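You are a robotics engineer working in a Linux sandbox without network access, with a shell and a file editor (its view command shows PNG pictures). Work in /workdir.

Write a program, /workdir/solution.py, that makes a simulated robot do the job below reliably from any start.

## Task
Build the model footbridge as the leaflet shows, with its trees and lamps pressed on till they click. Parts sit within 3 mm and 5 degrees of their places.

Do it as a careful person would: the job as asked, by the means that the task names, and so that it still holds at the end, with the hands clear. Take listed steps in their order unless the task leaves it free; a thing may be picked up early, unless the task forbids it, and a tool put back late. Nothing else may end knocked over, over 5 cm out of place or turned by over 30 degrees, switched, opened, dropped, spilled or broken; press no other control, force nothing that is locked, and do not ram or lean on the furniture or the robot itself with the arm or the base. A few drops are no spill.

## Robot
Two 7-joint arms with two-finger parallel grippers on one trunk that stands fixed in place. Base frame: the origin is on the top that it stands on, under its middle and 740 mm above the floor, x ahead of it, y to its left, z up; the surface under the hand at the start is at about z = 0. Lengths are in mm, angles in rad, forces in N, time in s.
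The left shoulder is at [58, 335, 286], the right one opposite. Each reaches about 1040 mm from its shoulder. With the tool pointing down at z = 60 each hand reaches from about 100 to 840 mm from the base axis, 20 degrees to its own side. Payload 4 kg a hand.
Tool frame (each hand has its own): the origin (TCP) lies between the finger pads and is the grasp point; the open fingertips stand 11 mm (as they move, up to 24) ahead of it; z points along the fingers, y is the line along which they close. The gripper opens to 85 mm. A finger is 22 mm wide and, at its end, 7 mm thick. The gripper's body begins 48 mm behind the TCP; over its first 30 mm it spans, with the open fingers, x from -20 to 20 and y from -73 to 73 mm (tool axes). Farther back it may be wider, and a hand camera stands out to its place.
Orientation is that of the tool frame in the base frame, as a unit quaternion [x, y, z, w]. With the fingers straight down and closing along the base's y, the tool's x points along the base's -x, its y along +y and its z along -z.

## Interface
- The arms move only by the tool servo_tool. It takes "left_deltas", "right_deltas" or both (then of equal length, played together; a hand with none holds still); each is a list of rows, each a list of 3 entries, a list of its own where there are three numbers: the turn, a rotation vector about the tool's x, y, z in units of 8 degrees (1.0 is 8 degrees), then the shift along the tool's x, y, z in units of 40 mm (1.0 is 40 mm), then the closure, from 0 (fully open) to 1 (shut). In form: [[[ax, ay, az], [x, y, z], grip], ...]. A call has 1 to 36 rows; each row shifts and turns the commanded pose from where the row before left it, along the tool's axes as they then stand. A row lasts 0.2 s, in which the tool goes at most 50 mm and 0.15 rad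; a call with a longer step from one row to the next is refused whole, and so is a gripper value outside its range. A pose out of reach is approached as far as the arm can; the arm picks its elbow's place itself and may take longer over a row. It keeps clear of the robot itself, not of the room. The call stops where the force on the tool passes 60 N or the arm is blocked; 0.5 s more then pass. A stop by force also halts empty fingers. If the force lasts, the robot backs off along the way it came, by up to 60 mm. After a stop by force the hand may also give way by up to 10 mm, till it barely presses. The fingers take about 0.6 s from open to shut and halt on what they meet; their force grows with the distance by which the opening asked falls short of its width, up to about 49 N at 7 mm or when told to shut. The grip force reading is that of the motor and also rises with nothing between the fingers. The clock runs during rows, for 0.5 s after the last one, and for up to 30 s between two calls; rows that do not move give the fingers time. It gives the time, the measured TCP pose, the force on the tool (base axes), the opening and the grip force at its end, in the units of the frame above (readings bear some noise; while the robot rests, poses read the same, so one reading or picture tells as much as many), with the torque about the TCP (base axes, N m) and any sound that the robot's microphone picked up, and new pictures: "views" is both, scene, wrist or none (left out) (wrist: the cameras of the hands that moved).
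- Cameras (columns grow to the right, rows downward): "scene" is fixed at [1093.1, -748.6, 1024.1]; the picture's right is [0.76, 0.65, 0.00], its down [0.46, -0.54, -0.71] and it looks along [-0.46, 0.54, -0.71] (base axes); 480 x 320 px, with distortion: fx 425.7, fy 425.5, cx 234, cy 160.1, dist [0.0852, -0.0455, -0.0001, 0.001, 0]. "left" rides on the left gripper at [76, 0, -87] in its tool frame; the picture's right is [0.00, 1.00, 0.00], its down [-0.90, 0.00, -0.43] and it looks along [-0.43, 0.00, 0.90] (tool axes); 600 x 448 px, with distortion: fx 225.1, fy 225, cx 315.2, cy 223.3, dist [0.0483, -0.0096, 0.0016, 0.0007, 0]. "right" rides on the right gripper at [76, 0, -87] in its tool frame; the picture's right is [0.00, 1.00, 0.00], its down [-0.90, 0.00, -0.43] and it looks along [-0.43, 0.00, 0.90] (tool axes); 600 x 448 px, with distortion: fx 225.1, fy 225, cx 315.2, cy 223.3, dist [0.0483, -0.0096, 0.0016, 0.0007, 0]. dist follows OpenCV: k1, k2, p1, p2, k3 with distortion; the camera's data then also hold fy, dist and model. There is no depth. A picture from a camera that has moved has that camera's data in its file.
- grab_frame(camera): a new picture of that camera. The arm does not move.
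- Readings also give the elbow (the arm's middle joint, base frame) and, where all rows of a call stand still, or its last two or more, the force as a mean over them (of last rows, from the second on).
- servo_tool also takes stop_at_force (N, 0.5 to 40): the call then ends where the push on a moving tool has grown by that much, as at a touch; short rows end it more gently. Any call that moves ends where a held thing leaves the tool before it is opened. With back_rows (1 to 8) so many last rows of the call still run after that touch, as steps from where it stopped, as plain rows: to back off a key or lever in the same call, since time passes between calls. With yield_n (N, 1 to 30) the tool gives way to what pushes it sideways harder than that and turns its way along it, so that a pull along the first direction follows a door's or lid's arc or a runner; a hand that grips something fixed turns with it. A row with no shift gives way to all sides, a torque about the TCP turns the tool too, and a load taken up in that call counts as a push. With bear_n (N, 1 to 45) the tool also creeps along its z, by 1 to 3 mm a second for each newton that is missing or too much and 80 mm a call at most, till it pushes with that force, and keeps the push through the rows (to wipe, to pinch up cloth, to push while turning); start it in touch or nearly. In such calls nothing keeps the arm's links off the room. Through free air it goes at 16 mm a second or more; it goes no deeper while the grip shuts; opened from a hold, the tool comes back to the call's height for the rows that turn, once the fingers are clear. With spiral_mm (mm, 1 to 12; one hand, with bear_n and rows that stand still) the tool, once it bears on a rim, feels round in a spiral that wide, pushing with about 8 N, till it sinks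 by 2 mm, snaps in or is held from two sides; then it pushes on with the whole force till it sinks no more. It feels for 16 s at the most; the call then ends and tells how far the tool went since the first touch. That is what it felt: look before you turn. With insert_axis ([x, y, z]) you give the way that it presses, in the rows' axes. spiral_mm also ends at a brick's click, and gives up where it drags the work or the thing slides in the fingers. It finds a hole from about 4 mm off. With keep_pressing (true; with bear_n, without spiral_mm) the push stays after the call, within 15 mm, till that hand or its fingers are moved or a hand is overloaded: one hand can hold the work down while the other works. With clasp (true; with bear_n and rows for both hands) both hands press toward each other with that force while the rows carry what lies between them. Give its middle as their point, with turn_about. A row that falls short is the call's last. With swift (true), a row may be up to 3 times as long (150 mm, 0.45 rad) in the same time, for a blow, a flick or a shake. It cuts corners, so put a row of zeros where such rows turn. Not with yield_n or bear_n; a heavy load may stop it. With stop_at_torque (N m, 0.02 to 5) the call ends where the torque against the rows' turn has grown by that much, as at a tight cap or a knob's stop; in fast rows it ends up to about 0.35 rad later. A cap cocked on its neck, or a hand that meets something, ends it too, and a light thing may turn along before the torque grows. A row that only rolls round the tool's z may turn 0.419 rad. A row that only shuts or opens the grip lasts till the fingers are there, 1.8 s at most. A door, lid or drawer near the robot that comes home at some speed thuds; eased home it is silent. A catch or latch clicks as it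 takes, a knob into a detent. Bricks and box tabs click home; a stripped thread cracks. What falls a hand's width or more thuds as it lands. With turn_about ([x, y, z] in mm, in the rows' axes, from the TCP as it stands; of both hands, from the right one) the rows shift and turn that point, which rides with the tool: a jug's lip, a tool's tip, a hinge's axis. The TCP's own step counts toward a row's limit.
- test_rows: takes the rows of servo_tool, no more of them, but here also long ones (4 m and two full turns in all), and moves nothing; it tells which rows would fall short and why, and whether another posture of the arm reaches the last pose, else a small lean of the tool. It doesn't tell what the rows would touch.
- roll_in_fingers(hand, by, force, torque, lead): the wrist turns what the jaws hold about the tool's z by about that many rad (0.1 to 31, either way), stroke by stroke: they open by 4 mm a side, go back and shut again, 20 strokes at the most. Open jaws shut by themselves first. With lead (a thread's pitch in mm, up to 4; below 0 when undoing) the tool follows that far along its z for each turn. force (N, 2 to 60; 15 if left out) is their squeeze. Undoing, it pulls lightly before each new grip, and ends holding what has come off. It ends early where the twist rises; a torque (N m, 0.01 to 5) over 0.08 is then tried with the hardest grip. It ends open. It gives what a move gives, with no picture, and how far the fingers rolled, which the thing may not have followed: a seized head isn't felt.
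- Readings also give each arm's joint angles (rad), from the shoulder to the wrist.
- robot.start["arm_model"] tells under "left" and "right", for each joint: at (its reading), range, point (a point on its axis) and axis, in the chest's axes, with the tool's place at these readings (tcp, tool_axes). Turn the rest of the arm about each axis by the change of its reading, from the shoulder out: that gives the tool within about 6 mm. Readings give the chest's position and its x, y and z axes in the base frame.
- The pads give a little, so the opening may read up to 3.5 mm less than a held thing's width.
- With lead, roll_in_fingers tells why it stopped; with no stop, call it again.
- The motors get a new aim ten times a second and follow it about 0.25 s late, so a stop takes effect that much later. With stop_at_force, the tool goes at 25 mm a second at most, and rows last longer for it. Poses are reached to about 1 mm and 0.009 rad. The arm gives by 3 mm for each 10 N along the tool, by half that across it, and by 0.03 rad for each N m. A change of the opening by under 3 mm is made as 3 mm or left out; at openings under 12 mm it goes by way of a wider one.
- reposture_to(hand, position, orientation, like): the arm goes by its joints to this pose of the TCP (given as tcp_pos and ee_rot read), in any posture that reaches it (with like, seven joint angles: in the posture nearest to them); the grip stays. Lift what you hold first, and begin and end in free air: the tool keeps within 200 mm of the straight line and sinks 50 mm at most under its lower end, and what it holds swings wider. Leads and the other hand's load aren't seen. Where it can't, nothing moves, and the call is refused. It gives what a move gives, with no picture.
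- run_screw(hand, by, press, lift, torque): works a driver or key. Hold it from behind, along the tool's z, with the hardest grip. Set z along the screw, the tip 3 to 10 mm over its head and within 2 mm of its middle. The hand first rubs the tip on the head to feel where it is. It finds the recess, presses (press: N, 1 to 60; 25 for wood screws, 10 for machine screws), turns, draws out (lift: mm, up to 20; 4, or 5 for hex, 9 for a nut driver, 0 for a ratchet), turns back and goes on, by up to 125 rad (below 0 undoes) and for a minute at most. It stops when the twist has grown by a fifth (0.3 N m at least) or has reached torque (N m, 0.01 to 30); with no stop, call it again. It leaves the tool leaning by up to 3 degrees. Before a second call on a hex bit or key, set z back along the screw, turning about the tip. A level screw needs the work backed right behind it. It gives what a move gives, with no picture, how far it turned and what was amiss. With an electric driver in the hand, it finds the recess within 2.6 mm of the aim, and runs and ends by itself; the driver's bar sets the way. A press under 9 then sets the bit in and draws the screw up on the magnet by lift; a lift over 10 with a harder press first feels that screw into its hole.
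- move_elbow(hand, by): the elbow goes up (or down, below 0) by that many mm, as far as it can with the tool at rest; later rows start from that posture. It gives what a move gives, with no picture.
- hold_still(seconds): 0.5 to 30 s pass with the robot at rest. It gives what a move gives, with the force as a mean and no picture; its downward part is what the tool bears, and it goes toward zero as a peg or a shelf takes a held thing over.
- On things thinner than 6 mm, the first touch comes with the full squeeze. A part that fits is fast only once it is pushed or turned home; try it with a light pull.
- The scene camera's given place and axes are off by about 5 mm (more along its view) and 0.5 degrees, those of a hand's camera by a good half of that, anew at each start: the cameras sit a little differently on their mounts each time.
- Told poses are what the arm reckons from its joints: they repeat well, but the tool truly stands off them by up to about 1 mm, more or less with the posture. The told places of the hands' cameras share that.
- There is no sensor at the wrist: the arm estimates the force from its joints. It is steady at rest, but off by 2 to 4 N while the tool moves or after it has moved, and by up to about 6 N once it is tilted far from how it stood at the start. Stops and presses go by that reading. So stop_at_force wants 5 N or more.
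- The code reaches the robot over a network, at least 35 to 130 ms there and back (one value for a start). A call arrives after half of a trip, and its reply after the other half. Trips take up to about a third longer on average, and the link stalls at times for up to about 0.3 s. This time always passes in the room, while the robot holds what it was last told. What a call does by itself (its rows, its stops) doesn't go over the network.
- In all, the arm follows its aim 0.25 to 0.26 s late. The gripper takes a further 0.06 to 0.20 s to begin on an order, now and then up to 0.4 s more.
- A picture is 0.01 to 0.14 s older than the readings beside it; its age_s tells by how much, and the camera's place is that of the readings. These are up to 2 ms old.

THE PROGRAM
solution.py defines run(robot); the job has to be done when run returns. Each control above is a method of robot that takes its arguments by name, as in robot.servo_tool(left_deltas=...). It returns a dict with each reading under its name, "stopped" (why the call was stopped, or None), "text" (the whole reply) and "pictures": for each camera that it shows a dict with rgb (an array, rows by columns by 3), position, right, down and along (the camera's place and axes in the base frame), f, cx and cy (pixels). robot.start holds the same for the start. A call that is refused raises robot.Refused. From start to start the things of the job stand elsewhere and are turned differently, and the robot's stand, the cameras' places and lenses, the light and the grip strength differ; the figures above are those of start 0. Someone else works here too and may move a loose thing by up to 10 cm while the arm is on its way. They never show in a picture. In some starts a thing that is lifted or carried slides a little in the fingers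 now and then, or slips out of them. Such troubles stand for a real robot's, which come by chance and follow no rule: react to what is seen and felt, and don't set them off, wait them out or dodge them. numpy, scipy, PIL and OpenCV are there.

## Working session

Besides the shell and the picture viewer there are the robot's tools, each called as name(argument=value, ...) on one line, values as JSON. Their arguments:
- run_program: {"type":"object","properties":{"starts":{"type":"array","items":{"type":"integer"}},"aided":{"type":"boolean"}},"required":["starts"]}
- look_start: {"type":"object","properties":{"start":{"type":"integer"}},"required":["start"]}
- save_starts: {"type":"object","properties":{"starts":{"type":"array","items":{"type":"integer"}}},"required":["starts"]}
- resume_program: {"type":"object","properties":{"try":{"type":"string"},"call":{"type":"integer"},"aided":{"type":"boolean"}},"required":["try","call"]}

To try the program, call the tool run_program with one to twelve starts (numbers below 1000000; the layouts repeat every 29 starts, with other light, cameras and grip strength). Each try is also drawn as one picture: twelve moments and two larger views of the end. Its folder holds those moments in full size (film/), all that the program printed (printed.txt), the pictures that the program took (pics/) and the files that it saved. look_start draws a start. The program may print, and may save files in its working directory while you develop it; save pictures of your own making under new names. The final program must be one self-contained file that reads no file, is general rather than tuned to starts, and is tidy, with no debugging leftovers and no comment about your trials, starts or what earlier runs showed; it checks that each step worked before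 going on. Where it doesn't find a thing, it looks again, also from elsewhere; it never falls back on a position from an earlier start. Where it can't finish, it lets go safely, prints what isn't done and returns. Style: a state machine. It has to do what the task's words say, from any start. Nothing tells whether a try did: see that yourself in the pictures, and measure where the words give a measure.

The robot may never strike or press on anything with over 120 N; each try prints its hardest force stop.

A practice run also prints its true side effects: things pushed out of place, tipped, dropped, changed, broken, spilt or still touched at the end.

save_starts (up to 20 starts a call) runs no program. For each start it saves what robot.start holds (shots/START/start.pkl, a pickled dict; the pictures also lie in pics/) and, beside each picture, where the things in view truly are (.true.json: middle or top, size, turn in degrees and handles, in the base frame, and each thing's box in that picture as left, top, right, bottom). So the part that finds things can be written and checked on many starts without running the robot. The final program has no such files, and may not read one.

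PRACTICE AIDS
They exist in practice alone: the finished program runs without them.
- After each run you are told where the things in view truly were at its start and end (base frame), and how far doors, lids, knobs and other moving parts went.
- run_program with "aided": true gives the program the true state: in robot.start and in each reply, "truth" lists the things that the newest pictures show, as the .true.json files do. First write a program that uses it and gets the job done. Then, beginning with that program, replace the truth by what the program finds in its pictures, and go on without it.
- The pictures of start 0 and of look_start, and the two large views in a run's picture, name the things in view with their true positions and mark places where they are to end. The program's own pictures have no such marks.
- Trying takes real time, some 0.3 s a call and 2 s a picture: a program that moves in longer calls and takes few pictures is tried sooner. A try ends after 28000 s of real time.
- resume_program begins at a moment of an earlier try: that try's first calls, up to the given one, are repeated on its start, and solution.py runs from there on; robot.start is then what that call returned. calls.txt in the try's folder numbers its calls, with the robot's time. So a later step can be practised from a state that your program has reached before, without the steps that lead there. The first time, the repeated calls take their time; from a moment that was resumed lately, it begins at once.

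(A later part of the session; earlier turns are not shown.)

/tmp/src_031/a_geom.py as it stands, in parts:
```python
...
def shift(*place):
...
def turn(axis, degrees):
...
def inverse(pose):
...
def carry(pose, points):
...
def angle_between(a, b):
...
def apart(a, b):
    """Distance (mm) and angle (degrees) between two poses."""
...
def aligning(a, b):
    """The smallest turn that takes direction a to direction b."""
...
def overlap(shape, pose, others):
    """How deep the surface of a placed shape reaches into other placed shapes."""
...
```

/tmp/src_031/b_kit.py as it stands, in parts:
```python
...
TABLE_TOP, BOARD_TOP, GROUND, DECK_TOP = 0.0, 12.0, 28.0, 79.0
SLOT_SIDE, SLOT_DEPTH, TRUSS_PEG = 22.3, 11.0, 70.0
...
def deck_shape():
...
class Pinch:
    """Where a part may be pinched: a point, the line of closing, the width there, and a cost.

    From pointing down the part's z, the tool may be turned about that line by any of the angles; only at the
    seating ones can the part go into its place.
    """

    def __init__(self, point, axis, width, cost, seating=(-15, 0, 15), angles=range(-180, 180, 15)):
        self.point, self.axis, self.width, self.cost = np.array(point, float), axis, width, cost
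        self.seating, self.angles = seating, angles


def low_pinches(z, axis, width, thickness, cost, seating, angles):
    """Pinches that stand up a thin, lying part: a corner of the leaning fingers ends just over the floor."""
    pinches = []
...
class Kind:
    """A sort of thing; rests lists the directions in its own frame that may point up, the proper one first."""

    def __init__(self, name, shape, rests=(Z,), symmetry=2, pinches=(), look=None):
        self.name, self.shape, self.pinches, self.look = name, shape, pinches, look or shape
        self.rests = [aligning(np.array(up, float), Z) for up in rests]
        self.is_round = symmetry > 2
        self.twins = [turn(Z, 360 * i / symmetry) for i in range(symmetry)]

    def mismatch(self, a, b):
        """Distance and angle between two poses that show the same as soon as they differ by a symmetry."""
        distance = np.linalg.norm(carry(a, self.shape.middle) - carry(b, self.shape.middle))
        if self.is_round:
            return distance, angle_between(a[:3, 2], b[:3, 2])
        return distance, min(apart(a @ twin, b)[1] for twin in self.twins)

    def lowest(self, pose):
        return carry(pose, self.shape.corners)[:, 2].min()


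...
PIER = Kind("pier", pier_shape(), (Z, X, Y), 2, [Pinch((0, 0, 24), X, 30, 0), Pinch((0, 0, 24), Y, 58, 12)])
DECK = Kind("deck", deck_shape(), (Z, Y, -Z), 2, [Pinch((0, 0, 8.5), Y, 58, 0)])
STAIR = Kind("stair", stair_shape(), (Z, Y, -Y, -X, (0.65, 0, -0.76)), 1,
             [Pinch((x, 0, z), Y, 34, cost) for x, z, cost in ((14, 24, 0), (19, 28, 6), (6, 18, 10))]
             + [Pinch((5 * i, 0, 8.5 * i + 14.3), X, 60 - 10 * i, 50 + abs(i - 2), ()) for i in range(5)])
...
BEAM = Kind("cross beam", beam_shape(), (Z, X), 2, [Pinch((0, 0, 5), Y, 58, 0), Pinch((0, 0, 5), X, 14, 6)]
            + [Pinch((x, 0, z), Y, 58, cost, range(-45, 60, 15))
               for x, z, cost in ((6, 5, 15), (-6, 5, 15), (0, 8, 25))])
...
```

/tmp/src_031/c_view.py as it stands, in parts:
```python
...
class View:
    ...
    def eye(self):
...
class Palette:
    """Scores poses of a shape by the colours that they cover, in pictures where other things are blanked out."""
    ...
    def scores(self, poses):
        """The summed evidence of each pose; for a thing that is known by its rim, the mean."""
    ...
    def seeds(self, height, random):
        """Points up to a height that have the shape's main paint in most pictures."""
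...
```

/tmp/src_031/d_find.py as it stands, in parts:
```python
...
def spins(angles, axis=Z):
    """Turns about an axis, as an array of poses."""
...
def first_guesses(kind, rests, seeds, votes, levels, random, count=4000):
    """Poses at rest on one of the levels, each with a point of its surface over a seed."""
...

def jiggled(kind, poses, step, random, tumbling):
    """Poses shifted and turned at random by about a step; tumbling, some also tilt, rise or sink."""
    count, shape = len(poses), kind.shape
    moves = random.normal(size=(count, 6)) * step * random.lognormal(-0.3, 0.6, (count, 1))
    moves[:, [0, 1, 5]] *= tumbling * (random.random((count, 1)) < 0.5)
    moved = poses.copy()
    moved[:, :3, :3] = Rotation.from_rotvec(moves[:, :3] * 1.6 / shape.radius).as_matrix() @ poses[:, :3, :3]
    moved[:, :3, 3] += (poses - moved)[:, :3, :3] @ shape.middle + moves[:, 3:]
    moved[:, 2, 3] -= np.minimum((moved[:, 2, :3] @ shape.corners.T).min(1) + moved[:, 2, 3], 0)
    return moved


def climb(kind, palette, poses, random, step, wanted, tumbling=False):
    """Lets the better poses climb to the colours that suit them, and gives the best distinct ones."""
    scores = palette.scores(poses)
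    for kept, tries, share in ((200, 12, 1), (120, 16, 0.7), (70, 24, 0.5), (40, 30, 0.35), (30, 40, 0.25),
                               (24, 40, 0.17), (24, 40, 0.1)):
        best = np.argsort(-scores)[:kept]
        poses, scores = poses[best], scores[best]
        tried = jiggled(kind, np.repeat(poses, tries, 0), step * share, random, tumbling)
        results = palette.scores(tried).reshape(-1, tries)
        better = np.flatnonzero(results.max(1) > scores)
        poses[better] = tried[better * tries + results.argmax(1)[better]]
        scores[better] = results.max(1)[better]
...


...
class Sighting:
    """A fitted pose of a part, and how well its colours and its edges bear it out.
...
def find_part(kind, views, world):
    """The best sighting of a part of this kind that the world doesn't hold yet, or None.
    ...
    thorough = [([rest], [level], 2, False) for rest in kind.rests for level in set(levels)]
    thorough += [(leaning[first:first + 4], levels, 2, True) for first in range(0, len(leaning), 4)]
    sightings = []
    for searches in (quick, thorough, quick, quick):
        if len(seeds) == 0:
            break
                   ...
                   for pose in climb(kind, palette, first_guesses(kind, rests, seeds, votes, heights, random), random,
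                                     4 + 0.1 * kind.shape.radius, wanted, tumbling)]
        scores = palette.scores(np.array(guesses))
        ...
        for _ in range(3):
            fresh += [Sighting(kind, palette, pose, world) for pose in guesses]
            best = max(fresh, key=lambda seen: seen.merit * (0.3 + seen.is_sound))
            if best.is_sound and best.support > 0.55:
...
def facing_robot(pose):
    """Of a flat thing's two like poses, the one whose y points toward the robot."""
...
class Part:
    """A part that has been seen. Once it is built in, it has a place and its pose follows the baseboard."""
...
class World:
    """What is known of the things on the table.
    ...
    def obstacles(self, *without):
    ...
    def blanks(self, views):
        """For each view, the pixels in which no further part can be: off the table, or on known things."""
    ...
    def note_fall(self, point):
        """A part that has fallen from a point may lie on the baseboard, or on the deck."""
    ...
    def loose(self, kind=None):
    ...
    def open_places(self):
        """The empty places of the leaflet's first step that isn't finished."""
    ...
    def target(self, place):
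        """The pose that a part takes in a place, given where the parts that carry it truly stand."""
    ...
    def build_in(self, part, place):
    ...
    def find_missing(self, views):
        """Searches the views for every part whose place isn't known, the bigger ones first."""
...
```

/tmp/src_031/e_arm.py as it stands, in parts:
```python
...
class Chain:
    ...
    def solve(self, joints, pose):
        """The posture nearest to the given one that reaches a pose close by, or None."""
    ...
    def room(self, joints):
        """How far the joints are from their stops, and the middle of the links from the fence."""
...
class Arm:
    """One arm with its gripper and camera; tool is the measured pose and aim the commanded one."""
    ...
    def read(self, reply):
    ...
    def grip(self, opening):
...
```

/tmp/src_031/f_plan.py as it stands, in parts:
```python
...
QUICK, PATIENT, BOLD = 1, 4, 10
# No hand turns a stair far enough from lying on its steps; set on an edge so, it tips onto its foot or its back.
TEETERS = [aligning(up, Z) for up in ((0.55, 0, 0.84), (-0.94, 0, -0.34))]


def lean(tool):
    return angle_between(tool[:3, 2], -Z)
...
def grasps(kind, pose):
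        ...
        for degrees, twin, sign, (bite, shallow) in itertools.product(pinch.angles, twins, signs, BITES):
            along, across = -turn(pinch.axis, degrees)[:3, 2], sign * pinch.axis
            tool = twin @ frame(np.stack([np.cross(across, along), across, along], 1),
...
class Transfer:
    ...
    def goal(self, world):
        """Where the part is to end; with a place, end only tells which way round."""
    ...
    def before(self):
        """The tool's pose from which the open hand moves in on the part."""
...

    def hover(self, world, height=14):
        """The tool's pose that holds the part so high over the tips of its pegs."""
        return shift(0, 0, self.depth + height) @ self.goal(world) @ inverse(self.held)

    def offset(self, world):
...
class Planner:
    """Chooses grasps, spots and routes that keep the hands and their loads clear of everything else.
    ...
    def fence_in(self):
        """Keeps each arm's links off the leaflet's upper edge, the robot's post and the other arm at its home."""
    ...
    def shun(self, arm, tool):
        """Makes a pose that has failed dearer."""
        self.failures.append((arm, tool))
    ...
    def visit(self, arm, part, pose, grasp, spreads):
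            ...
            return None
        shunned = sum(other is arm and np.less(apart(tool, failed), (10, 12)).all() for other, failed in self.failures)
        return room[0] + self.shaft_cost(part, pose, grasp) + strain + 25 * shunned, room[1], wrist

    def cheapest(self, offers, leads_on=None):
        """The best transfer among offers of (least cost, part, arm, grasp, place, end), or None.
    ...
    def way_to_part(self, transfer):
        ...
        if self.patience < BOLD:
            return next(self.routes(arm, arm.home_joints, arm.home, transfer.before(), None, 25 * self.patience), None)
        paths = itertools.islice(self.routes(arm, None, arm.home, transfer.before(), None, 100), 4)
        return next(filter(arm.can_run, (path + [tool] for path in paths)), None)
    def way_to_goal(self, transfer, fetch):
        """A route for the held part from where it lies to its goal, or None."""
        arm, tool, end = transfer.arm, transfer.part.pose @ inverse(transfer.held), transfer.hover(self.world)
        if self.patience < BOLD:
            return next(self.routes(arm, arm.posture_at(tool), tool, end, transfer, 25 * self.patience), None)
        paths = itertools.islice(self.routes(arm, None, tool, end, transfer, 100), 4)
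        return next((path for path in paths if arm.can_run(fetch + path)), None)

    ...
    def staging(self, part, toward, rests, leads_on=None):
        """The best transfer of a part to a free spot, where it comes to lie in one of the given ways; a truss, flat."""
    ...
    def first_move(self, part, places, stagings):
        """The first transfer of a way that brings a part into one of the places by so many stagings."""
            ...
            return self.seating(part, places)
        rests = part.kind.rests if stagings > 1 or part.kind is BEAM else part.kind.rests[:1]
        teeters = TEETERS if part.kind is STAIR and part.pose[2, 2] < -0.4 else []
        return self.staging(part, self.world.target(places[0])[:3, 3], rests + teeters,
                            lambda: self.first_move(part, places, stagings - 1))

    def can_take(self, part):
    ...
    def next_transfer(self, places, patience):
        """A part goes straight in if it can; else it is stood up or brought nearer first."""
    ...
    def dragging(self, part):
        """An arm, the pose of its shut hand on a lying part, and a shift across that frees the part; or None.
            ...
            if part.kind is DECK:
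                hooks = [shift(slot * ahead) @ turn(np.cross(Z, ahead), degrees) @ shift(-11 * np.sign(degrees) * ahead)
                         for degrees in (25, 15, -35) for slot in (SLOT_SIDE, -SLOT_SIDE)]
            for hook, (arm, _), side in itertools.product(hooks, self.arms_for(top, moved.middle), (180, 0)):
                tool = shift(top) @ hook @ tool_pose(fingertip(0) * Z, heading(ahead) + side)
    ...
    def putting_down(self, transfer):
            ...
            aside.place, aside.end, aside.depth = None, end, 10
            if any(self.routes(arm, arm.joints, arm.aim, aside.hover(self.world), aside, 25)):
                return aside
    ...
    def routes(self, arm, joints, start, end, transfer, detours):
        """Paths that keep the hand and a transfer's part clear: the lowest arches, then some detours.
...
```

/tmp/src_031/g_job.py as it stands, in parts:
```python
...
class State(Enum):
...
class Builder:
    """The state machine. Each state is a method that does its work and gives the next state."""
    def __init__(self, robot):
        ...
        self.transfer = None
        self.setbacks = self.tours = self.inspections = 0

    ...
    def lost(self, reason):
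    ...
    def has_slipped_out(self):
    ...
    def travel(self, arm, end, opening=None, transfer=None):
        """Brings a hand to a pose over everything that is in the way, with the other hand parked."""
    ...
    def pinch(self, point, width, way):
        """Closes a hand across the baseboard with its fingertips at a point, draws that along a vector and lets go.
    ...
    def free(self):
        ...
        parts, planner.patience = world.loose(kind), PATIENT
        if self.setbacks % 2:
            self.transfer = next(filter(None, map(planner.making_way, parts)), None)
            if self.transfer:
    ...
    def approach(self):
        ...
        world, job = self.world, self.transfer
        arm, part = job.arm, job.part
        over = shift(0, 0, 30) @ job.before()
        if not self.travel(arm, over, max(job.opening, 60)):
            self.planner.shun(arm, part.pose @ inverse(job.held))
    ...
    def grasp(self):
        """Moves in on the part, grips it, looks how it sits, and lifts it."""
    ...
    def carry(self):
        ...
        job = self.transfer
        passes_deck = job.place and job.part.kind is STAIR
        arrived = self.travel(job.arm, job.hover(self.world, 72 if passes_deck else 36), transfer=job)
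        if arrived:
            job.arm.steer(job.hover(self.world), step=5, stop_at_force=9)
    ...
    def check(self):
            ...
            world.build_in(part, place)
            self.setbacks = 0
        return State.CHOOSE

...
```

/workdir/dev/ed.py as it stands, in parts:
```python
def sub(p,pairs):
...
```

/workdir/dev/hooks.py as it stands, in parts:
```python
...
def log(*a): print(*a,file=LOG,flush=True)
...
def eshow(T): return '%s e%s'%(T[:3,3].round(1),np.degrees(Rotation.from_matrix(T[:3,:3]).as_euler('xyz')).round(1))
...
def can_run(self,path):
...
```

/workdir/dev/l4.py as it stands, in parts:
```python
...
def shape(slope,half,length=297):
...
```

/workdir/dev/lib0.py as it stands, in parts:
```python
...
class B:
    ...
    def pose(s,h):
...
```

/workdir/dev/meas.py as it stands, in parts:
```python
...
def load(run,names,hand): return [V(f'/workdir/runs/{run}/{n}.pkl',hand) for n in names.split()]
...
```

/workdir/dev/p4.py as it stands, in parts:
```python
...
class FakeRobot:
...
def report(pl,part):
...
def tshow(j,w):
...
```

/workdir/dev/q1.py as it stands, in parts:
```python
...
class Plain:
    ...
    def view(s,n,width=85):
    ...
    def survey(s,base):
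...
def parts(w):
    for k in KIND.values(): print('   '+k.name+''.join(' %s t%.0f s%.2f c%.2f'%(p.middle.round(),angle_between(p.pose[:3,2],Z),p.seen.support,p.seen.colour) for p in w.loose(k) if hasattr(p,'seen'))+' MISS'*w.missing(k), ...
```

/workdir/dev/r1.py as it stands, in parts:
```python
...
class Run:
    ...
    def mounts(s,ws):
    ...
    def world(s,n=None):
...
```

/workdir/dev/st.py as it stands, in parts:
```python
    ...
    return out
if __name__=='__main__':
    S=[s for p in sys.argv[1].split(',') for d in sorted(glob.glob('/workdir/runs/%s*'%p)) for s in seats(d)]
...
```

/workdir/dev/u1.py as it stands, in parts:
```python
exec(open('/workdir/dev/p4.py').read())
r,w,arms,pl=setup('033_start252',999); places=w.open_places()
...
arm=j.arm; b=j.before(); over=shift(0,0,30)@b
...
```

View /tmp/m.png

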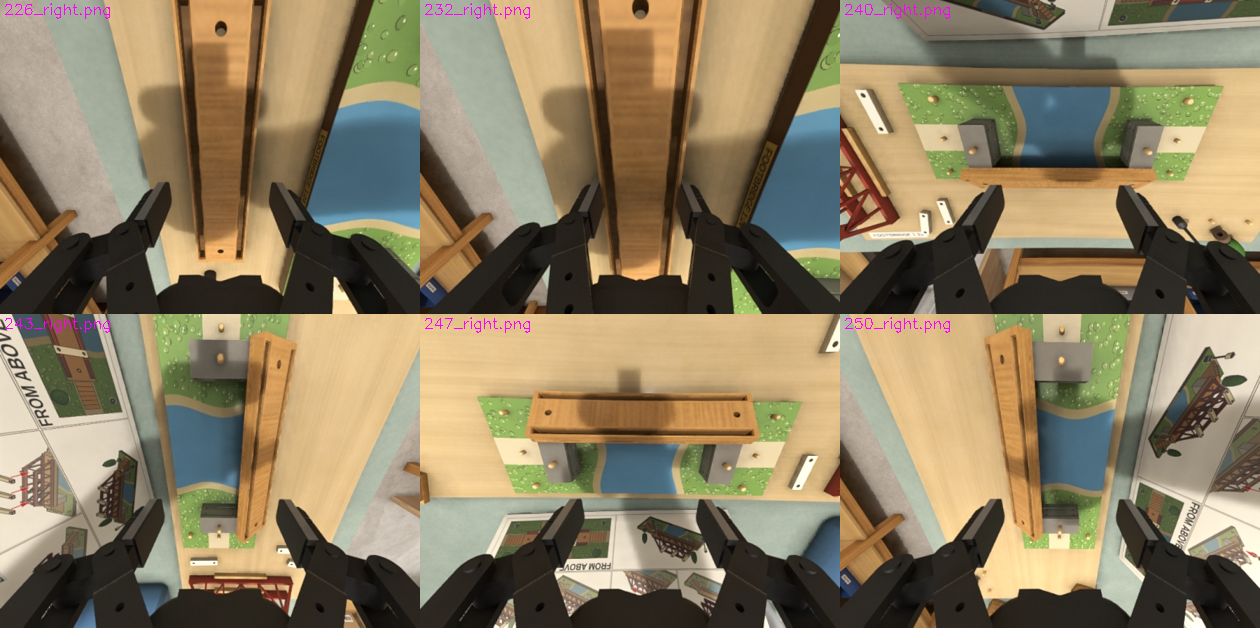

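```bash
cd /workdir && cat > dev/u2.py <<'E'
exec(open('/workdir/dev/q1.py').read()); exec(open('/workdir/dev/p4.py').read())
P=Plain('032_start260'); w,vs=P.survey(shift(450,-68,28)@turn(Z,89)); w.find_missing(vs); parts(w)
for p,pl_ in zip(w.loose(PIER),w.places[:2]): p.pose=w.baseboard@pl_.pose; w.build_in(p,pl_)
d=w.loose(DECK)[0]; w.parts.remove(d); w.note_fall(np.array([450,-68,100.]))
views=[P.view(n+'_right') for n in('240','243','247','250')]
w.find_missing(views); parts(w)
pickle.dump(dict(baseboard=w.baseboard,board=w.board,leaflet=w.leaflet,extent=w.extent,parts=[(p.kind.name,p.pose,w.places.index(p.place) if p.place else None) for p in w.parts]),open('/tmp/w260.pkl','wb'))
arms=[Arm(FakeRobot(260),h) for h in('right','left')]
for a in arms: a.aim=a.tool=a.home; a.joints=a.chain.solve(a.home_joints,a.home)
pl=Planner(w,arms); pl.fence_in()
for p in w.loose(DECK): print(eshow(inverse(w.baseboard)@p.pose)); report(pl,p); print(pl.dragging(p))
E
python dev/u2.py
```

```text
   pier [575. 237.  36.] t0 s0.68 c0.67 [492. 278.  36.] t0 s0.70 c0.68
   deck [605. -68.  20.] t0 s0.73 c0.92
   stair [389. 297.  38.] t0 s0.56 c0.95 [613. 381.  26.] t0 s0.61 c0.71
   truss [ 497. -378.   55.] t0 s0.63 c0.95 [ 497. -432.   55.] t0 s0.64 c0.86
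   cross beam [ 416. -321.   17.] t0 s0.75 c0.82 [ 598. -282.   17.] t0 s0.72 c0.85 [ 626. -329.   16.] t0 s0.73 c0.91
   tree [537. 363.  15.] t90 s0.73 c0.76 [672. 270.  27.] t90 s0.70 c0.79
   lamp [622. 161.  54.] t0 s0.72 c0.63 [621. 106.  54.] t0 s0.74 c0.45
   pier
   deck MISS
   stair [389. 297.  38.] t0 s0.56 c0.95 [613. 381.  26.] t0 s0.61 c0.71
   truss [ 497. -378.   55.] t0 s0.63 c0.95 [ 497. -432.   55.] t0 s0.64 c0.86
   cross beam [ 416. -321.   17.] t0 s0.75 c0.82 [ 598. -282.   17.] t0 s0.72 c0.85 [ 626. -329.   16.] t0 s0.73 c0.91
   tree [537. 363.  15.] t90 s0.73 c0.76 [672. 270.  27.] t90 s0.70 c0.79
   lamp [622. 161.  54.] t0 s0.72 c0.63 [621. 106.  54.] t0 s0.74 c0.45
```

```bash
cd /workdir && cat > dev/u3.py <<'E'
exec(open('/workdir/dev/q1.py').read()); exec(open('/workdir/dev/p4.py').read())
import os
P=Plain('032_start260')
if not os.path.exists('/tmp/w260b.pkl'):
    w,vs=P.survey(shift(450,-68,28)@turn(Z,89)); pickle.dump({h:(m.error,m.board_hue) for h,m in P.mounts.items()},open('/tmp/w260b.pkl','wb'))
for h,(e,hue) in pickle.load(open('/tmp/w260b.pkl','rb')).items(): P.mounts[h].error,P.mounts[h].board_hue=e,hue
r=Run.__new__(Run); r.end=pickle.load(open('/tmp/w260.pkl','rb')); w=r.world(); w.note_fall(np.array([450,-68,100.]))
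views=[P.view(n+'_right') for n in('240','243','247','250')]
arms=[Arm(FakeRobot(260),h) for h in('right','left')]
for a in arms: a.aim=a.tool=a.home; a.joints=a.chain.solve(a.home_joints,a.home)
pl=Planner(w,arms); pl.fence_in()
if __name__=='__main__' and not globals().get('LIB'):
  pal=Palette(views,DECK.shape,w.blanks(views))
  for t in(35,42,50):
    g=shift(501,-71,53)@turn(Y,t)@turn(Z,89)@shift(-DECK.shape.middle); s=Sighting(DECK,pal,g,w)
    print(t,eshow(s.pose),carry(s.pose,DECK.shape.middle).round(1),'s%.2f c%.2f'%(s.support,s.colour),s.is_sound,'ov',overlap(DECK.shape,s.pose,w.obstacles()),'score',pal.scores(np.array([g,s.pose])))
  true=s.pose
  old=Sighting.__init__
  def init(self,kind,palette,pose,world):
    old(self,kind,palette,pose,world); print('   ',carry(pose,kind.shape.middle).round(),pose[:3,2].round(2),'score %.0f'%palette.scores(pose[None])[0],'->',carry(self.pose,kind.shape.middle).round(),self.pose[:3,2].round(2),'s%.2f c%.2f'%(self.support,self.colour),self.is_sound)
  Sighting.__init__=init
  t0=time.time(); print(find_part(DECK,views,w),time.time()-t0)
  p=Part(DECK,true); w.parts.append(p); report(pl,p); print(pl.dragging(p))
E
python dev/u3.py 2>&1 | cut -c1-220 | head -70
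```

```text
35 [496.89 -68.72  45.  ] e[34.27  1.45 88.93] [501.1 -68.6  51.2] s0.25 c0.89 False ov 2.383814432899669 score [0.89 0.89]
42 [498.02 -70.31  47.16] e[41.69 -0.09 89.66] [503.  -70.3  52.8] s0.57 c0.98 True ov 0 score [0.89 0.92]
50 [495.59 -70.19  45.84] e[47.54  0.39 89.53] [501.1 -70.2  50.9] s0.39 c0.98 True ov 4.415927363430285 score [0.79 0.84]
    [509. -61.  20.] [0. 0. 1.] score 1 -> [509. -61.  20.] [-0. -0.  1.] s0.15 c0.78 False
    [508. -82.  20.] [0. 0. 1.] score 1 -> [508. -83.  20.] [-0.  0.  1.] s0.15 c0.76 False
    [503. -71.  36.] [0. 0. 1.] score 1 -> [503. -71.  36.] [-0.  0.  1.] s0.11 c0.79 False
    [507. -88.  20.] [-0.  0. -1.] score 1 -> [506. -88.  19.] [-0.  0. -1.] s0.21 c0.80 False
    [508. -62.  20.] [-0.  0. -1.] score 1 -> [506. -62.  19.] [-0. -0. -1.] s0.21 c0.79 False
    [508. -75.  25.] [ 0.07 -0.01 -1.  ] score 1 -> [507. -75.  27.] [-0.19  0.   -0.98] s0.32 c0.78 False
    [508. -58.  19.] [ 0.12  0.07 -0.99] score 1 -> [510. -57.  18.] [ 0.12  0.06 -0.99] s0.18 c0.77 False
    [504. -66.  31.] [-0.12  0.    0.99] score 1 -> [505. -66.  26.] [-0.18 -0.01  0.98] s0.23 c0.81 False
    [449. -67.  71.] [-0. -0.  1.] score -1 -> [448. -67.  70.] [ 0.18 -0.01  0.98] s0.15 c-0.84 False
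    [449. -67.  75.] [-0. -0.  1.] score -1 -> [448. -67.  77.] [0.05 0.   1.  ] s0.17 c-0.75 False
    [449. -67.  80.] [-0. -0.  1.] score -1 -> [448. -67.  77.] [0.04 0.   1.  ] s0.17 c-0.75 False
    [508. -74.  27.] [-0.19  0.   -0.98] score 1 -> [507. -74.  27.] [-0.19  0.   -0.98] s0.32 c0.78 False
    [507. -73.  27.] [-0.19  0.01 -0.98] score 1 -> [507. -73.  27.] [-0.19  0.   -0.98] s0.32 c0.78 False
    [506. -72.  27.] [-0.19  0.01 -0.98] score 1 -> [506. -72.  24.] [-0.29  0.01 -0.96] s0.34 c0.80 False
    [504. -64.  24.] [-0.22 -0.   -0.98] score 1 -> [504. -67.  21.] [-0.24  0.06 -0.97] s0.20 c0.76 False
    [504. -71.  23.] [-0.3   0.01 -0.95] score 1 -> [504. -72.  22.] [-0.39  0.04 -0.92] s0.30 c0.79 False
    [504. -76.  24.] [-0.28  0.04 -0.96] score 1 -> [504. -75.  25.] [-0.33  0.03 -0.94] s0.13 c0.71 False
    [507. -68.  24.] [-0.29  0.01 -0.96] score 1 -> [506. -68.  24.] [-0.29  0.01 -0.96] s0.33 c0.81 False
    [507. -72.  25.] [-0.28  0.   -0.96] score 1 -> [506. -72.  24.] [-0.29  0.01 -0.96] s0.34 c0.81 False
    [511. -70.   8.] [0. 0. 1.] score 1 -> [510. -71.   7.] [ 0. -0.  1.] s0.20 c0.74 False
    [509. -61.  20.] [0. 0. 1.] score 1 -> [509. -61.  19.] [-0. -0.  1.] s0.16 c0.78 False
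    [508. -79.  20.] [0. 0. 1.] score 1 -> [508. -80.  20.] [0. 0. 1.] s0.15 c0.78 False
    [502. -72.  36.] [0. 0. 1.] score 1 -> [499. -71.  36.] [0. 0. 1.] s0.24 c0.77 False
    [511. -68.  29.] [1. 0. 0.] score 1 -> [513. -68.  29.] [ 1. -0. -0.] s0.32 c0.87 False
    [512. -68.  29.] [-1.  0.  0.] score 1 -> [513. -68.  29.] [-1.    0.01 -0.  ] s0.23 c0.88 False
    [503. -66.  41.] [1.   0.06 0.  ] score 1 -> [504. -67.  41.] [1.   0.07 0.  ] s0.12 c0.86 False
    [503. -72.  41.] [-1.    0.07  0.  ] score 1 -> [504. -73.  41.] [-1.    0.07  0.  ] s0.14 c0.84 False
    [505. -75.  57.] [ 1.   -0.04  0.  ] score 0 -> [504. -77.  57.] [ 1.   -0.03  0.  ] s0.12 c0.72 False
    [505. -59.  57.] [-1.    0.02  0.  ] score 0 -> [504. -60.  57.] [-1.    0.01 -0.  ] s0.20 c0.72 False
    [508. -60.   8.] [ 0. -0. -1.] score 1 -> [509. -61.   8.] [-0. -0. -1.] s0.15 c0.75 False
    [511. -78.   8.] [ 0. -0. -1.] score 1 -> [513. -80.   7.] [ 0.  0. -1.] s0.21 c0.74 False
    [508. -87.  20.] [-0.  0. -1.] score 1 -> [506. -87.  19.] [-0.  0. -1.] s0.21 c0.80 False
    [508. -72.  20.] [-0.  0. -1.] score 1 -> [506. -72.  19.] [-0. -0. -1.] s0.21 c0.79 False
    [503. -71.  36.] [ 0.  0. -1.] score 1 -> [499. -70.  35.] [-0. -0. -1.] s0.27 c0.77 False
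    [510. -74.  25.] [-0.31 -0.01  0.95] score 1 -> [510. -72.  25.] [-0.25 -0.    0.97] s0.14 c0.78 False
    [507. -58.  24.] [0.01 0.13 0.99] score 1 -> [508. -58.  24.] [0.04 0.13 0.99] s0.19 c0.79 False
    [511. -66.  28.] [-0.48  0.07  0.88] score 1 -> [510. -66.  28.] [-0.46  0.06  0.88] s0.13 c0.76 False
    [505. -67.  42.] [ 0.55 -0.02  0.83] score 1 -> [504. -68.  43.] [ 0.51 -0.03  0.86] s0.23 c0.90 False
    [504. -69.  49.] [-0.6   0.01 -0.8 ] score 1 -> [503. -70.  53.] [-0.67  0.   -0.74] s0.59 c0.98 True
    [506. -76.  37.] [0.62 0.05 0.78] score 1 -> [507. -74.  40.] [0.63 0.05 0.77] s0.27 c0.92 False
    [507. -89.  26.] [ 0.31  0.08 -0.95] score 1 -> [506. -90.  26.] [ 0.4   0.07 -0.91] s0.19 c0.77 False
    [504. -77.  36.] [-0.33  0.01 -0.94] score 1 -> [504. -78.  30.] [-0.34  0.01 -0.94] s0.28 c0.83 False
    [505. -65.  32.] [-0.15 -0.    0.99] score 1 -> [505. -68.  30.] [-0.16 -0.04  0.99] s0.16 c0.76 False
    [506. -81.  27.] [-0.09 -0.07  0.99] score 1 -> [505. -80.  25.] [-0.11 -0.05  0.99] s0.17 c0.73 False
    [501. -70.  38.] [-0.16  0.16 -0.97] score 1 -> [501. -69.  36.] [-0.31  0.14 -0.94] s0.22 c0.80 False
    [497. -52.  57.] [-0.1  -0.38 -0.92] score 1 -> [498. -52.  56.] [-0.11 -0.37 -0.92] s0.11 c0.62 False
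    [507. -75.  22.] [ 0.    0.09 -1.  ] score 1 -> [507. -71.  22.] [ 0.08  0.   -1.  ] s0.22 c0.82 False
    [507. -53.  22.] [ 0.08 -0.06 -1.  ] score 1 -> [507. -55.  22.] [ 0.09  0.   -1.  ] s0.22 c0.81 False
    [ 506. -103.   74.] [ 0.22 -0.47 -0.85] score 0 -> [ 506. -105.   74.] [ 0.18 -0.47 -0.86] s0.12 c0.32 False
    [502. -94.  84.] [-0.09 -0.59 -0.8 ] score 0 -> [502. -93.  83.] [-0.09 -0.6  -0.79] s0.11 c0.38 False
<__main__.Sighting object at 0x7fc2a2177070> 11.46161150932312
deck [501. -70.  51.] axis [ 0.74 -0.    0.67]
   right (58, -45):ik (58, -30):ik (58, -15):ik (58, 0):ik (58, 15):floor (58, 30):floor (58, 45):floor
   left (58, -45):floor (58, -30):floor (58, -15):ik (58, 0):ik (58, 15):ik (58, 30):ik (58, 45):ik
(<__main__.Arm object at 0x7fc2a20f2270>, array([[ -0.91,   0.02,  -0.42, 523.68],
       [  0.01,   1.  ,   0.01, -70.55],
       [  0.42,   0.  ,  -0.91,  88.5 ],
       [  0.  ,   0.  ,   0.  ,   1.  ]]), array([27.  , -0.42, -0.  ]))
```

```bash
cd /workdir && sed -n '/^class Palette/,/^def /p' src/c_view.py; grep -n "^def \|^class \|    def " src/a_geom.py src/c_view.py | cut -d: -f3- | tr '\n' ';' | sed 's/  */ /g'; sed -n '/^def gap/,/^class /p' src/a_geom.py
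```

```text
class Palette:
    """Scores poses of a shape by the colours that they cover, in pictures where other things are blanked out."""

    def __init__(self, views, shape, blanks=None):
        points, normals, paints = shape.skin
        self.paints = list(dict.fromkeys(paints[np.isin(paints, list(PAINTS))]))
        kept = np.isin(paints, self.paints)
        self.points = np.float32(np.vstack([points[kept].T, np.ones(kept.sum())]))
        self.faces = np.float32(np.vstack([normals[kept].T, -np.sum(points * normals, 1)[kept]]))
        self.layers = np.array([self.paints.index(paint) for paint in paints[kept]])
        self.views, self.middle, self.by_rim = views, shape.middle, "table" in self.paints
        self.maps = [np.array([view.evidence[paint] for paint in self.paints]) for view in views]
        for maps, blank in zip(self.maps, blanks or ()):
            maps[:, blank] = 0

    def lookup(self, index, local, layers):
        """The evidence (-1 to 1) at points in a camera's axes; their coordinates lie along the second last axis."""
        view, maps = self.views[index], self.maps[index]
        depth = np.maximum(local[..., 2, :], np.float32(1))
        focal, centre = np.float32(view.focal), np.float32(view.centre + 0.5)
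        columns, rows = (np.clip(local[..., i, :] / depth * focal[i] + centre[i], 0, view.size[i] - 1).astype(np.int32)
                         for i in (0, 1))
        return maps.ravel().take((layers * view.size[1] + rows) * view.size[0] + columns) * np.float32(0.01)

    def scores(self, poses):
        """The summed evidence of each pose; for a thing that is known by its rim, the mean."""
        total, shown = np.hstack([self.sums(poses[first:first + 1000]) for first in range(0, len(poses), 1000)])
        return total / (shown + 0.05 * len(self.views)) if self.by_rim else total

    def sums(self, poses):
        """For each pose, the evidence summed over the area that it shows, and that area where it isn't blank."""
        total, shown = np.zeros(len(poses)), np.zeros(len(poses))
        for index, view in enumerate(self.views):
            in_camera = np.float32(inverse(view.camera)[:3] @ poses)
            eyes = np.einsum("nji,nj->ni", poses[:, :3, :3], view.eye - poses[:, :3, 3])
            sight = np.hstack([eyes, np.ones((len(eyes), 1))]) / np.linalg.norm(eyes - self.middle, axis=1)[:, None]
            areas = np.maximum(np.float32(sight) @ self.faces, 0)
            local = (in_camera.reshape(-1, 4) @ self.points).reshape(len(poses), 3, -1)
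            values = self.lookup(index, local, self.layers)
            if self.paints == ["white"]:
                areas *= poses[:, 2, :3] @ unit(self.faces[:3].T).T > 0.6
            total += np.sum(values * areas, 1)
            shown += np.sum((values != 0) * areas, 1)
        return total, shown

    def seeds(self, height, random):
        """Points up to a height that have the shape's main paint in most pictures."""
        layer = np.bincount(self.layers).argmax()
        found = []
        for view, maps in zip(self.views, self.maps):
            pixels = np.argwhere(maps[layer] > 40)[:, ::-1]
            if len(pixels):
                found.append(view.on_level(random.choice(pixels, 4000), random.uniform(0, height, 4000)))
        points = np.vstack(found + [np.zeros((0, 3))])
        votes = sum(self.lookup(index, carry(inverse(view.camera), points).T, layer)
                    for index, view in enumerate(self.views))
        return points[votes > 0.4], votes[votes > 0.4]
def frame(rotation=None, place=(0, 0, 0)):;def shift(*place):;def turn(axis, degrees):;def twist(vector):;def rotvec(rotation):;def inverse(pose):;def carry(pose, points):;def unit(vector):;def angle_between(a, b):;def heading(vector):;def apart(a, b):;def aligning(a, b):;def blend(a, b, share):;class Piece:; def __init__(self, corners, paint=None):; def distance(self, points):; def hides(self, points, eye, grown):;class Shape:; def __init__(self, paint=None, step=2.0):; def painted(self, paint):; def samples(self, a, b):; def solid(self, corners):; def prism(self, outline, y0, y1, edges=True):; def box(self, x0, x1, y0, y1, z0, z1, edges=True):; def bar(self, a, b, breadth, thickness):; def lathe(self, profile, x=0.0, y=0.0, rims=(), sides=12):; def peg(self, x, y, z, radius, height):;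 def circle(self, x, y, z, radius):; def line(self, corners):; def rectangle(self, x0, x1, y0, y1, z):; def finish(self):; def skin(self):; def distance(self, points):; def parted_from(self, other, pose):; def hides(self, points, eye, grown):; def outline(self, eye):;def gap(shape, pose, others, most=30.0):;def overlap(shape, pose, others):;def told_pose(picture):;def ahead_of(corners, depth):;class Mount:; def __init__(self, picture, tool=np.eye(4)):;class View:; def __init__(self, picture, mount, tool=None, width=None):; def camera(self):; def eye(self):; def project(self, points):; def rays(self, pixels):; def on_level(self, pixels, height):; def gradient(self, points):; def sees(self, points, others=()):; def covered(self, placed, margin=1):; def outside(self, pose, x0, x1, y0, y1):; def colours(self):; def evidence(self):;def sample(image, pixels):;def visible_edges(view, shape, pose, others=()):;def scan(image, pixels, normals, reach):;def best_peaks(strength, steps, reach):;def sharpness(step, brightness):;def match_edges(view, pixels, normals, reach):;class Prior:; def __init__(self, pose, degrees, mm, axes=np.eye(3), about=(0, 0, 0)):; def residual(self, pose):;def fit(views, shape, pose, prior, reaches=(4, 3, 2, 2), others=(), calibrate=False):;def borne_out(view, pixels, normals):;def edge_support(views, shape, pose, others=()):;def best_borne_out(views, shape, poses, others):;class Palette:; def __init__(self, views, shape, blanks=None):; def lookup(self, index, local, layers):; def scores(self, poses):; def sums(self, poses):; def seeds(self, height, random):;def gap(shape, pose, others, most=30.0):
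    """A lower bound on the distance from a placed shape to other placed shapes, up to a limit."""
    middle, back = carry(pose, shape.middle), inverse(pose)
    for other, other_pose in others:
        if np.linalg.norm(carry(other_pose, other.middle) - middle) < shape.radius + other.radius + most:
            between = back @ other_pose
            parted = shape.parted_from(other, between)
            if parted.min() < most:
                most = min(most, np.maximum(parted, other.parted_from(shape, inverse(between)).T).min())
    return most


def overlap(shape, pose, others):
    """How deep the surface of a placed shape reaches into other placed shapes."""
    points = carry(pose, np.vstack([shape.skin[0], shape.corners]))
    return max([-other.distance(carry(inverse(other_pose), points)).min() for other, other_pose in others] + [0])
```

```bash
cd /workdir && cp -r src /tmp/src_032 && cat > /tmp/e1.py <<'E'
exec(open('/workdir/dev/ed.py').read())
sub('src/f_plan.py',[
('''    def hover(self, world, height=14):
        """The tool's pose that holds the part so high over the tips of its pegs."""
        return shift(0, 0, self.depth + height) @ self.goal(world) @ inverse(self.held)
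''','''    def over(self):
        """The tool's pose at which the route of the empty hand ends."""
        return shift(0, 0, 30) @ self.before()

    def hover(self, world, height=14):
        """The tool's pose that holds the part so high over the tips of its pegs."""
        return shift(0, 0, self.depth + height) @ self.goal(world) @ inverse(self.held)

    def arrival(self, world):
        """The tool's pose at which the route of the loaded hand ends; for a stair, that is higher than the deck."""
        return self.hover(world, 72 if self.place and self.part.kind is STAIR else 36)
'''),
('''        """Makes a pose that has failed dearer."""''','''        """Makes a pose that has failed dearer; after a second failure it is left for last."""'''),
('''        shunned = sum(other is arm and np.less(apart(tool, failed), (10, 12)).all() for other, failed in self.failures)
        return room[0]''','''        shunned = sum(other is arm and np.less(apart(tool, failed), (10, 12)).all() for other, failed in self.failures)
        if shunned > 1 and self.patience < BOLD:
            return None
        return room[0]'''),
('''arm.home, transfer.before(), None, 25 * self.patience), None)
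        paths = itertools.islice(self.routes(arm, None, arm.home, transfer.before(), None, 100), 4)''',
'''arm.home, transfer.over(), None, 25 * self.patience), None)
        paths = itertools.islice(self.routes(arm, None, arm.home, transfer.over(), None, 100), 4)'''),
('''transfer.part.pose @ inverse(transfer.held), transfer.hover(self.world)
''','''transfer.part.pose @ inverse(transfer.held), transfer.arrival(self.world)
'''),
('''if arm.can_run(fetch + path)), None)''','''if arm.can_run(fetch + path + [transfer.hover(self.world)])), None)'''),
('''arm.aim, aside.hover(self.world), aside, 25)''','''arm.aim, aside.arrival(self.world), aside, 25)'''),
])
sub('src/g_job.py',[
('''        arm, part = job.arm, job.part
        over = shift(0, 0, 30) @ job.before()
''','''        arm, part, over = job.arm, job.part, job.over()
'''),
('''        passes_deck = job.place and job.part.kind is STAIR
        arrived = self.travel(job.arm, job.hover(self.world, 72 if passes_deck else 36), transfer=job)
''','''        arrived = self.travel(job.arm, job.arrival(self.world), transfer=job)
'''),
])
E
python /tmp/e1.py && dev/build.sh dev/hooks.py && head -12 dev/meas.py && python dev/u1.py 2>&1 | head -6
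```

```text
2522 solution.py
import sys,pickle,glob,time
for f in sorted(glob.glob('/workdir/src/*.py')): exec(compile(open(f).read(),f,'exec'))
np.set_printoptions(precision=2, suppress=True, linewidth=160)
def V(f,hand):
    d=pickle.load(open(f,'rb')); L=d['last']
    tool=frame(Rotation.from_quat(L[hand+'_ee_rot']).as_matrix(),L[hand+'_tcp_pos'])
    v=View(d['pic'],MOUNT[hand],tool,L[hand+'_width']); v.name=f.split('/')[-1][:-4]; v.hand=hand; v.last=L
    return v
def ortho(s,T,x0,x1,y0,y1,res):
    xs=np.arange(x0,x1,res);ys=np.arange(y1,y0,-res); gx,gy=np.meshgrid(xs,ys)
    u,ok=s.project(carry(T,np.c_[gx.ravel(),gy.ravel(),0*gx.ravel()])); u[~ok]=-100; u=u.reshape(*gx.shape,2).astype(np.float32)
    return cv2.remap(np.ascontiguousarray(s.rgb),u[...,0],u[...,1],cv2.INTER_CUBIC)
stair [ 579. -167.   29.] right [ 564.93 -205.38   28.98] e[ 90.     0.   149.82] cost 74 width 40 open 58/48 lean 0/0 tcp [10. 12. 31.] 1 30s
[ 584.65 -157.75   86.88] e[-179.82    0.13   -0.96] 46.0
before no joints 20 joints 20
  posture [ 0.24  0.8  -0.14  1.41  0.11  0.94 -0.42]
over no joints 20 joints 20
  posture [ 0.23  0.76 -0.15  1.38  0.11  1.01 -0.42]
```

```bash
cd /workdir && cat > dev/u4.py <<'E'
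LIB=1; exec(open('/workdir/dev/u3.py').read())
true=shift(503,-70.3,52.8)@turn(Y,41.7)@turn(Z,89.6)@shift(-DECK.shape.middle)
pal=Palette(views,DECK.shape,w.blanks(views)); kind=DECK
def jig2(kind, poses, step, random, tumbling):
    moved=jig1(kind,poses,step,random,tumbling)
    if not tumbling: return moved
    count=len(poses); rolls=random.normal(size=count)*step/30*(random.random(count)<0.5)
    return moved@shift(kind.shape.middle)@spins(rolls,X)@shift(-kind.shape.middle)
jig1=jiggled
def err(p): return np.linalg.norm(carry(p,kind.shape.middle)-carry(true,kind.shape.middle)).round(0), round(min(angle_between(p[:3,2],s*true[:3,2]) for s in(1,-1)))
for name,j in(('old',jig1),('roll',jig2)):
    jiggled=j
    for seed in range(4):
        random=np.random.default_rng(seed); seeds,votes=pal.seeds(28+15,random)
        g=climb(kind,pal,first_guesses(kind,kind.rests,seeds,votes,w.levels,random),random,17,3,True); out=[(err(g[0]),pal.scores(np.array(g[:1])).round(2))]
        for k in range(3):
            g=climb(kind,pal,np.repeat(np.array(g),8,0),random,10,3,True); out.append((err(g[0]),pal.scores(np.array(g[:1])).round(2)))
        print(name,' '.join('%d/%d:%.2f'%(*e,s[0]) for e,s in out))
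print(pal.scores(true[None]))
E
python dev/u4.py
```

```text
old 33/41:1.12 34/41:1.13 30/48:1.13 32/48:1.13
old 29/43:1.12 29/43:1.12 29/43:1.12 29/43:1.12
old 35/48:1.13 34/48:1.13 34/48:1.13 34/48:1.13
old 30/42:1.13 30/42:1.13 29/42:1.13 29/42:1.13
roll 34/54:1.10 33/51:1.11 31/47:1.13 31/47:1.13
roll 35/42:1.11 34/44:1.13 34/44:1.13 34/44:1.13
roll 33/51:1.12 33/51:1.13 34/51:1.13 34/51:1.13
roll 34/43:1.12 38/47:1.14 38/47:1.14 38/47:1.14
[0.92]
```

```bash
cd /workdir && cat > /tmp/e2.py <<'E'
exec(open('/workdir/dev/ed.py').read())
sub('src/d_find.py',[
('''def jiggled(kind, poses, step, random, tumbling):
    """Poses shifted and turned at random by about a step; tumbling, some also tilt, rise or sink."""''',
'''def jiggled(kind, poses, step, random, tumbling, floor=TABLE_TOP):
    """Poses shifted and turned at random by about a step; tumbling, some also tilt, rise, or sink to a floor."""'''),
('''.min(1) + moved[:, 2, 3], 0)''','''.min(1) + moved[:, 2, 3] - floor, 0)'''),
('''def climb(kind, palette, poses, random, step, wanted, tumbling=False):''','''def climb(kind, palette, poses, random, step, wanted, tumbling=False, floor=TABLE_TOP):'''),
('''step * share, random, tumbling)''','''step * share, random, tumbling, floor)'''),
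('''    thorough += [(leaning[first:first + 4], levels, 2, True) for first in range(0, len(leaning), 4)]
''','''    thorough += [(leaning[first:first + 4], levels, 2, True) for first in range(0, len(leaning), 4)]
    thorough += [(leaning[first:first + 8], [level], 2, True)
                 for first in range(0, len(leaning), 8) for level in set(levels) - {TABLE_TOP}]
'''),
('''kind.shape.radius, wanted, tumbling)]''','''kind.shape.radius, wanted, tumbling, min(heights))]'''),
('''            fresh += [Sighting(kind, palette, pose, world) for pose in guesses]
''','''            fresh += [Sighting(kind, palette, pose @ flip, world) for pose in guesses for flip in kind.flips]
'''),
])
sub('src/b_kit.py',[
('''    From pointing down the part's z, the tool may be turned about that line by any of the angles; only at the
    seating ones can the part go into its place.
''','''    From pointing down the part's z (or its y, when closing along z), the tool may be turned about that line by any
    of the angles; only at the seating ones can the part go into its place.
'''),
('''        self.seating, self.angles = seating, angles
''','''        self.seating, self.angles = seating, angles

    def along(self, degrees):
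        return -turn(self.axis, degrees)[:3, 1 if self.axis[2] else 2]
'''),
('''    """A sort of thing; rests lists the directions in its own frame that may point up, the proper one first."""

    def __init__(self, name, shape, rests=(Z,), symmetry=2, pinches=(), look=None):
        self.name, self.shape, self.pinches, self.look = name, shape, pinches, look or shape
''','''    """A sort of thing; rests lists the directions in its own frame that may point up, the proper one first.

    Its flips are the ways of turning it over that leave its outline the same.
    """

    def __init__(self, name, shape, rests=(Z,), symmetry=2, pinches=(), look=None, flips=()):
        self.name, self.shape, self.pinches, self.look = name, shape, pinches, look or shape
        self.flips = [np.eye(4), *flips]
'''),
('''DECK = Kind("deck", deck_shape(), (Z, Y, -Z), 2, [Pinch((0, 0, 8.5), Y, 58, 0)])''',
'''DECK = Kind("deck", deck_shape(), (Z, Y, -Z), 2,
            [Pinch((0, 0, 8.5), Y, 58, 0), Pinch((0, 19, 7.5), Z, 15, 40, (), range(-45, 60, 15)),
             Pinch((0, -19, 7.5), Z, 15, 40, (), range(135, 240, 15))], flips=[shift(0, 0, 15) @ turn(X, 180)])'''),
])
sub('src/f_plan.py',[
('''            along, across = -turn(pinch.axis, degrees)[:3, 2], sign * pinch.axis''','''            along, across = pinch.along(degrees), sign * pinch.axis'''),
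('''TEETERS = [aligning(up, Z) for up in ((0.55, 0, 0.84), (-0.94, 0, -0.34))]
''','''TEETERS = [aligning(up, Z) for up in ((0.55, 0, 0.84), (-0.94, 0, -0.34))]
# A deck that is held by one edge is set on the other at such a slant, from which it tips over right side up.
SLANTS = [aligning((0, side * np.sin(tilt), np.cos(tilt)), Z) for side in (1, -1) for tilt in np.radians((40, 55))]
'''),
('''        rests = part.kind.rests if stagings > 1 or part.kind is BEAM else part.kind.rests[:1]
        teeters = TEETERS if part.kind is STAIR and part.pose[2, 2] < -0.4 else []
        return self.staging(part, self.world.target(places[0])[:3, 3], rests + teeters,
                            lambda: self.first_move(part, places, stagings - 1))
''','''        toward = self.world.target(places[0])[:3, 3]
        if part.kind is DECK and abs(part.pose[2, 1]) > 0.45:
            return self.staging(part, toward, SLANTS)
        rests = part.kind.rests if stagings > 1 or part.kind is BEAM else part.kind.rests[:1]
        teeters = TEETERS if part.kind is STAIR and part.pose[2, 2] < -0.4 else []
        return self.staging(part, toward, rests + teeters, lambda: self.first_move(part, places, stagings - 1))
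'''),
])
E
python /tmp/e2.py && cat > dev/u5.py <<'E'
LIB=1; exec(open('/workdir/dev/u3.py').read())
for seed in range(5):
    w.random=np.random.default_rng(seed); t0=time.time(); s=find_part(DECK,views,w)
    print(s and (carry(s.pose,DECK.shape.middle).round(1),s.pose[:3,2].round(2),round(s.support,2)),'%.0fs'%(time.time()-t0))
p=Part(DECK,s.pose); w.parts.append(p); report(pl,p)
t0=time.time(); j=pl.next_transfer(w.open_places(),1) or pl.next_transfer(w.open_places(),4); print(tshow(j,w),pl.patience,'%.0fs'%(time.time()-t0))
E
python dev/u5.py 2>&1 | cut -c1-400
```

```text
(array([503. , -70.3,  52.8]), array([ 0.67, -0.01,  0.75]), np.float64(0.57)) 28s
(array([503. , -70.3,  52.8]), array([ 0.67, -0.01,  0.75]), np.float64(0.57)) 28s
(array([503. , -70.4,  52.7]), array([ 0.66, -0.01,  0.75]), np.float64(0.57)) 27s
(array([503. , -70.3,  52.8]), array([ 0.66, -0.01,  0.75]), np.float64(0.57)) 28s
(array([503. , -65. ,  52.8]), array([ 0.67, -0.01,  0.75]), np.float64(0.49)) 44s
deck [503. -65.  53.] axis [ 0.67 -0.01  0.75]
   right (15, 90):OK (58, -45):floor (58, -30):floor (58, -15):OK (58, 0):ik (58, 15):ik (58, 30):ik (58, 45):ik
   left (15, 90):ik/spread/leaflet/robot/pier/follow (58, -45):ik (58, -30):ik (58, -15):ik (58, 0):ik (58, 15):floor/ik (58, 30):floor (58, 45):floor
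deck [503. -65.  53.] right [579.14 -61.1   35.75] e[-55.     0.    89.39] cost 170 width 15 open 33/23 lean 62/55 tcp [-15. -34.   8.] 1 7s
```

```bash
cd /workdir && cat > /tmp/e3.py <<'E'
exec(open('/workdir/dev/ed.py').read())
sub('src/f_plan.py',[
('''                hooks = [shift(slot * ahead) @ turn(np.cross(Z, ahead), degrees) @ shift(-11 * np.sign(degrees) * ahead)
                         for degrees in (25, 15, -35) for slot in (SLOT_SIDE, -SLOT_SIDE)]
''','''                slots = carry(pose, [(0, side * SLOT_SIDE, 15) for side in (sign, -sign)]) - top
                hooks = [shift(slot) @ turn(np.cross(Z, ahead), degrees) @ shift(-11 * np.sign(degrees) * ahead)
                         for degrees in (25, 15, -35) for slot in slots]
'''),
])
sub('src/g_job.py',[
('''        self.setbacks = self.tours = self.inspections = 0''','''        self.setbacks = self.stalls = self.tours = self.inspections = 0'''),
('''        if self.setbacks % 2:
''','''        self.stalls += bool(parts)
        if self.stalls % 2 == 0:
'''),
('''            self.setbacks = 0
''','''            self.setbacks = self.stalls = 0
'''),
])
E
python /tmp/e3.py && cat > dev/x_deck.py <<'E'

# ---- stress test: lets the deck fall beside the piers
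World.open_places=lambda self: next(filter(None,([p for p in self.steps[i] if p.part is None] for i in (0,1))),[])
Builder.inspect=lambda self: State.FINISH
old_carry=Builder.carry; LEFT=[1]
def carry_(self):
    j=self.transfer; arm=j.arm; w=self.world
    if j.place and j.part.kind is DECK and LEFT[0]:
        LEFT[0]-=1; rng=np.random.default_rng(int(abs(self.arms[0].mount.error[0,3])*1e5))
        out=-facing_robot(w.baseboard)[:3,1]; off=rng.uniform(15,60); h=rng.uniform(25,60)
        end=shift(off*out+rng.normal(0,6)*w.baseboard[:3,0])@j.hover(w,h)@turn(Z,rng.normal(0,2))
        if self.travel(arm,end,transfer=j):
            arm.grip(j.grasp.width+14); arm.grip(0); print('dropped deck off %.0f high %.0f'%(off,h)); log('  DROPPED')
            if self.has_slipped_out(): return self.lost('slipped out')
    return old_carry(self)
Builder.carry=carry_
E
dev/build.sh dev/hooks.py dev/x_deck.py
```

```text
2555 solution.py
```

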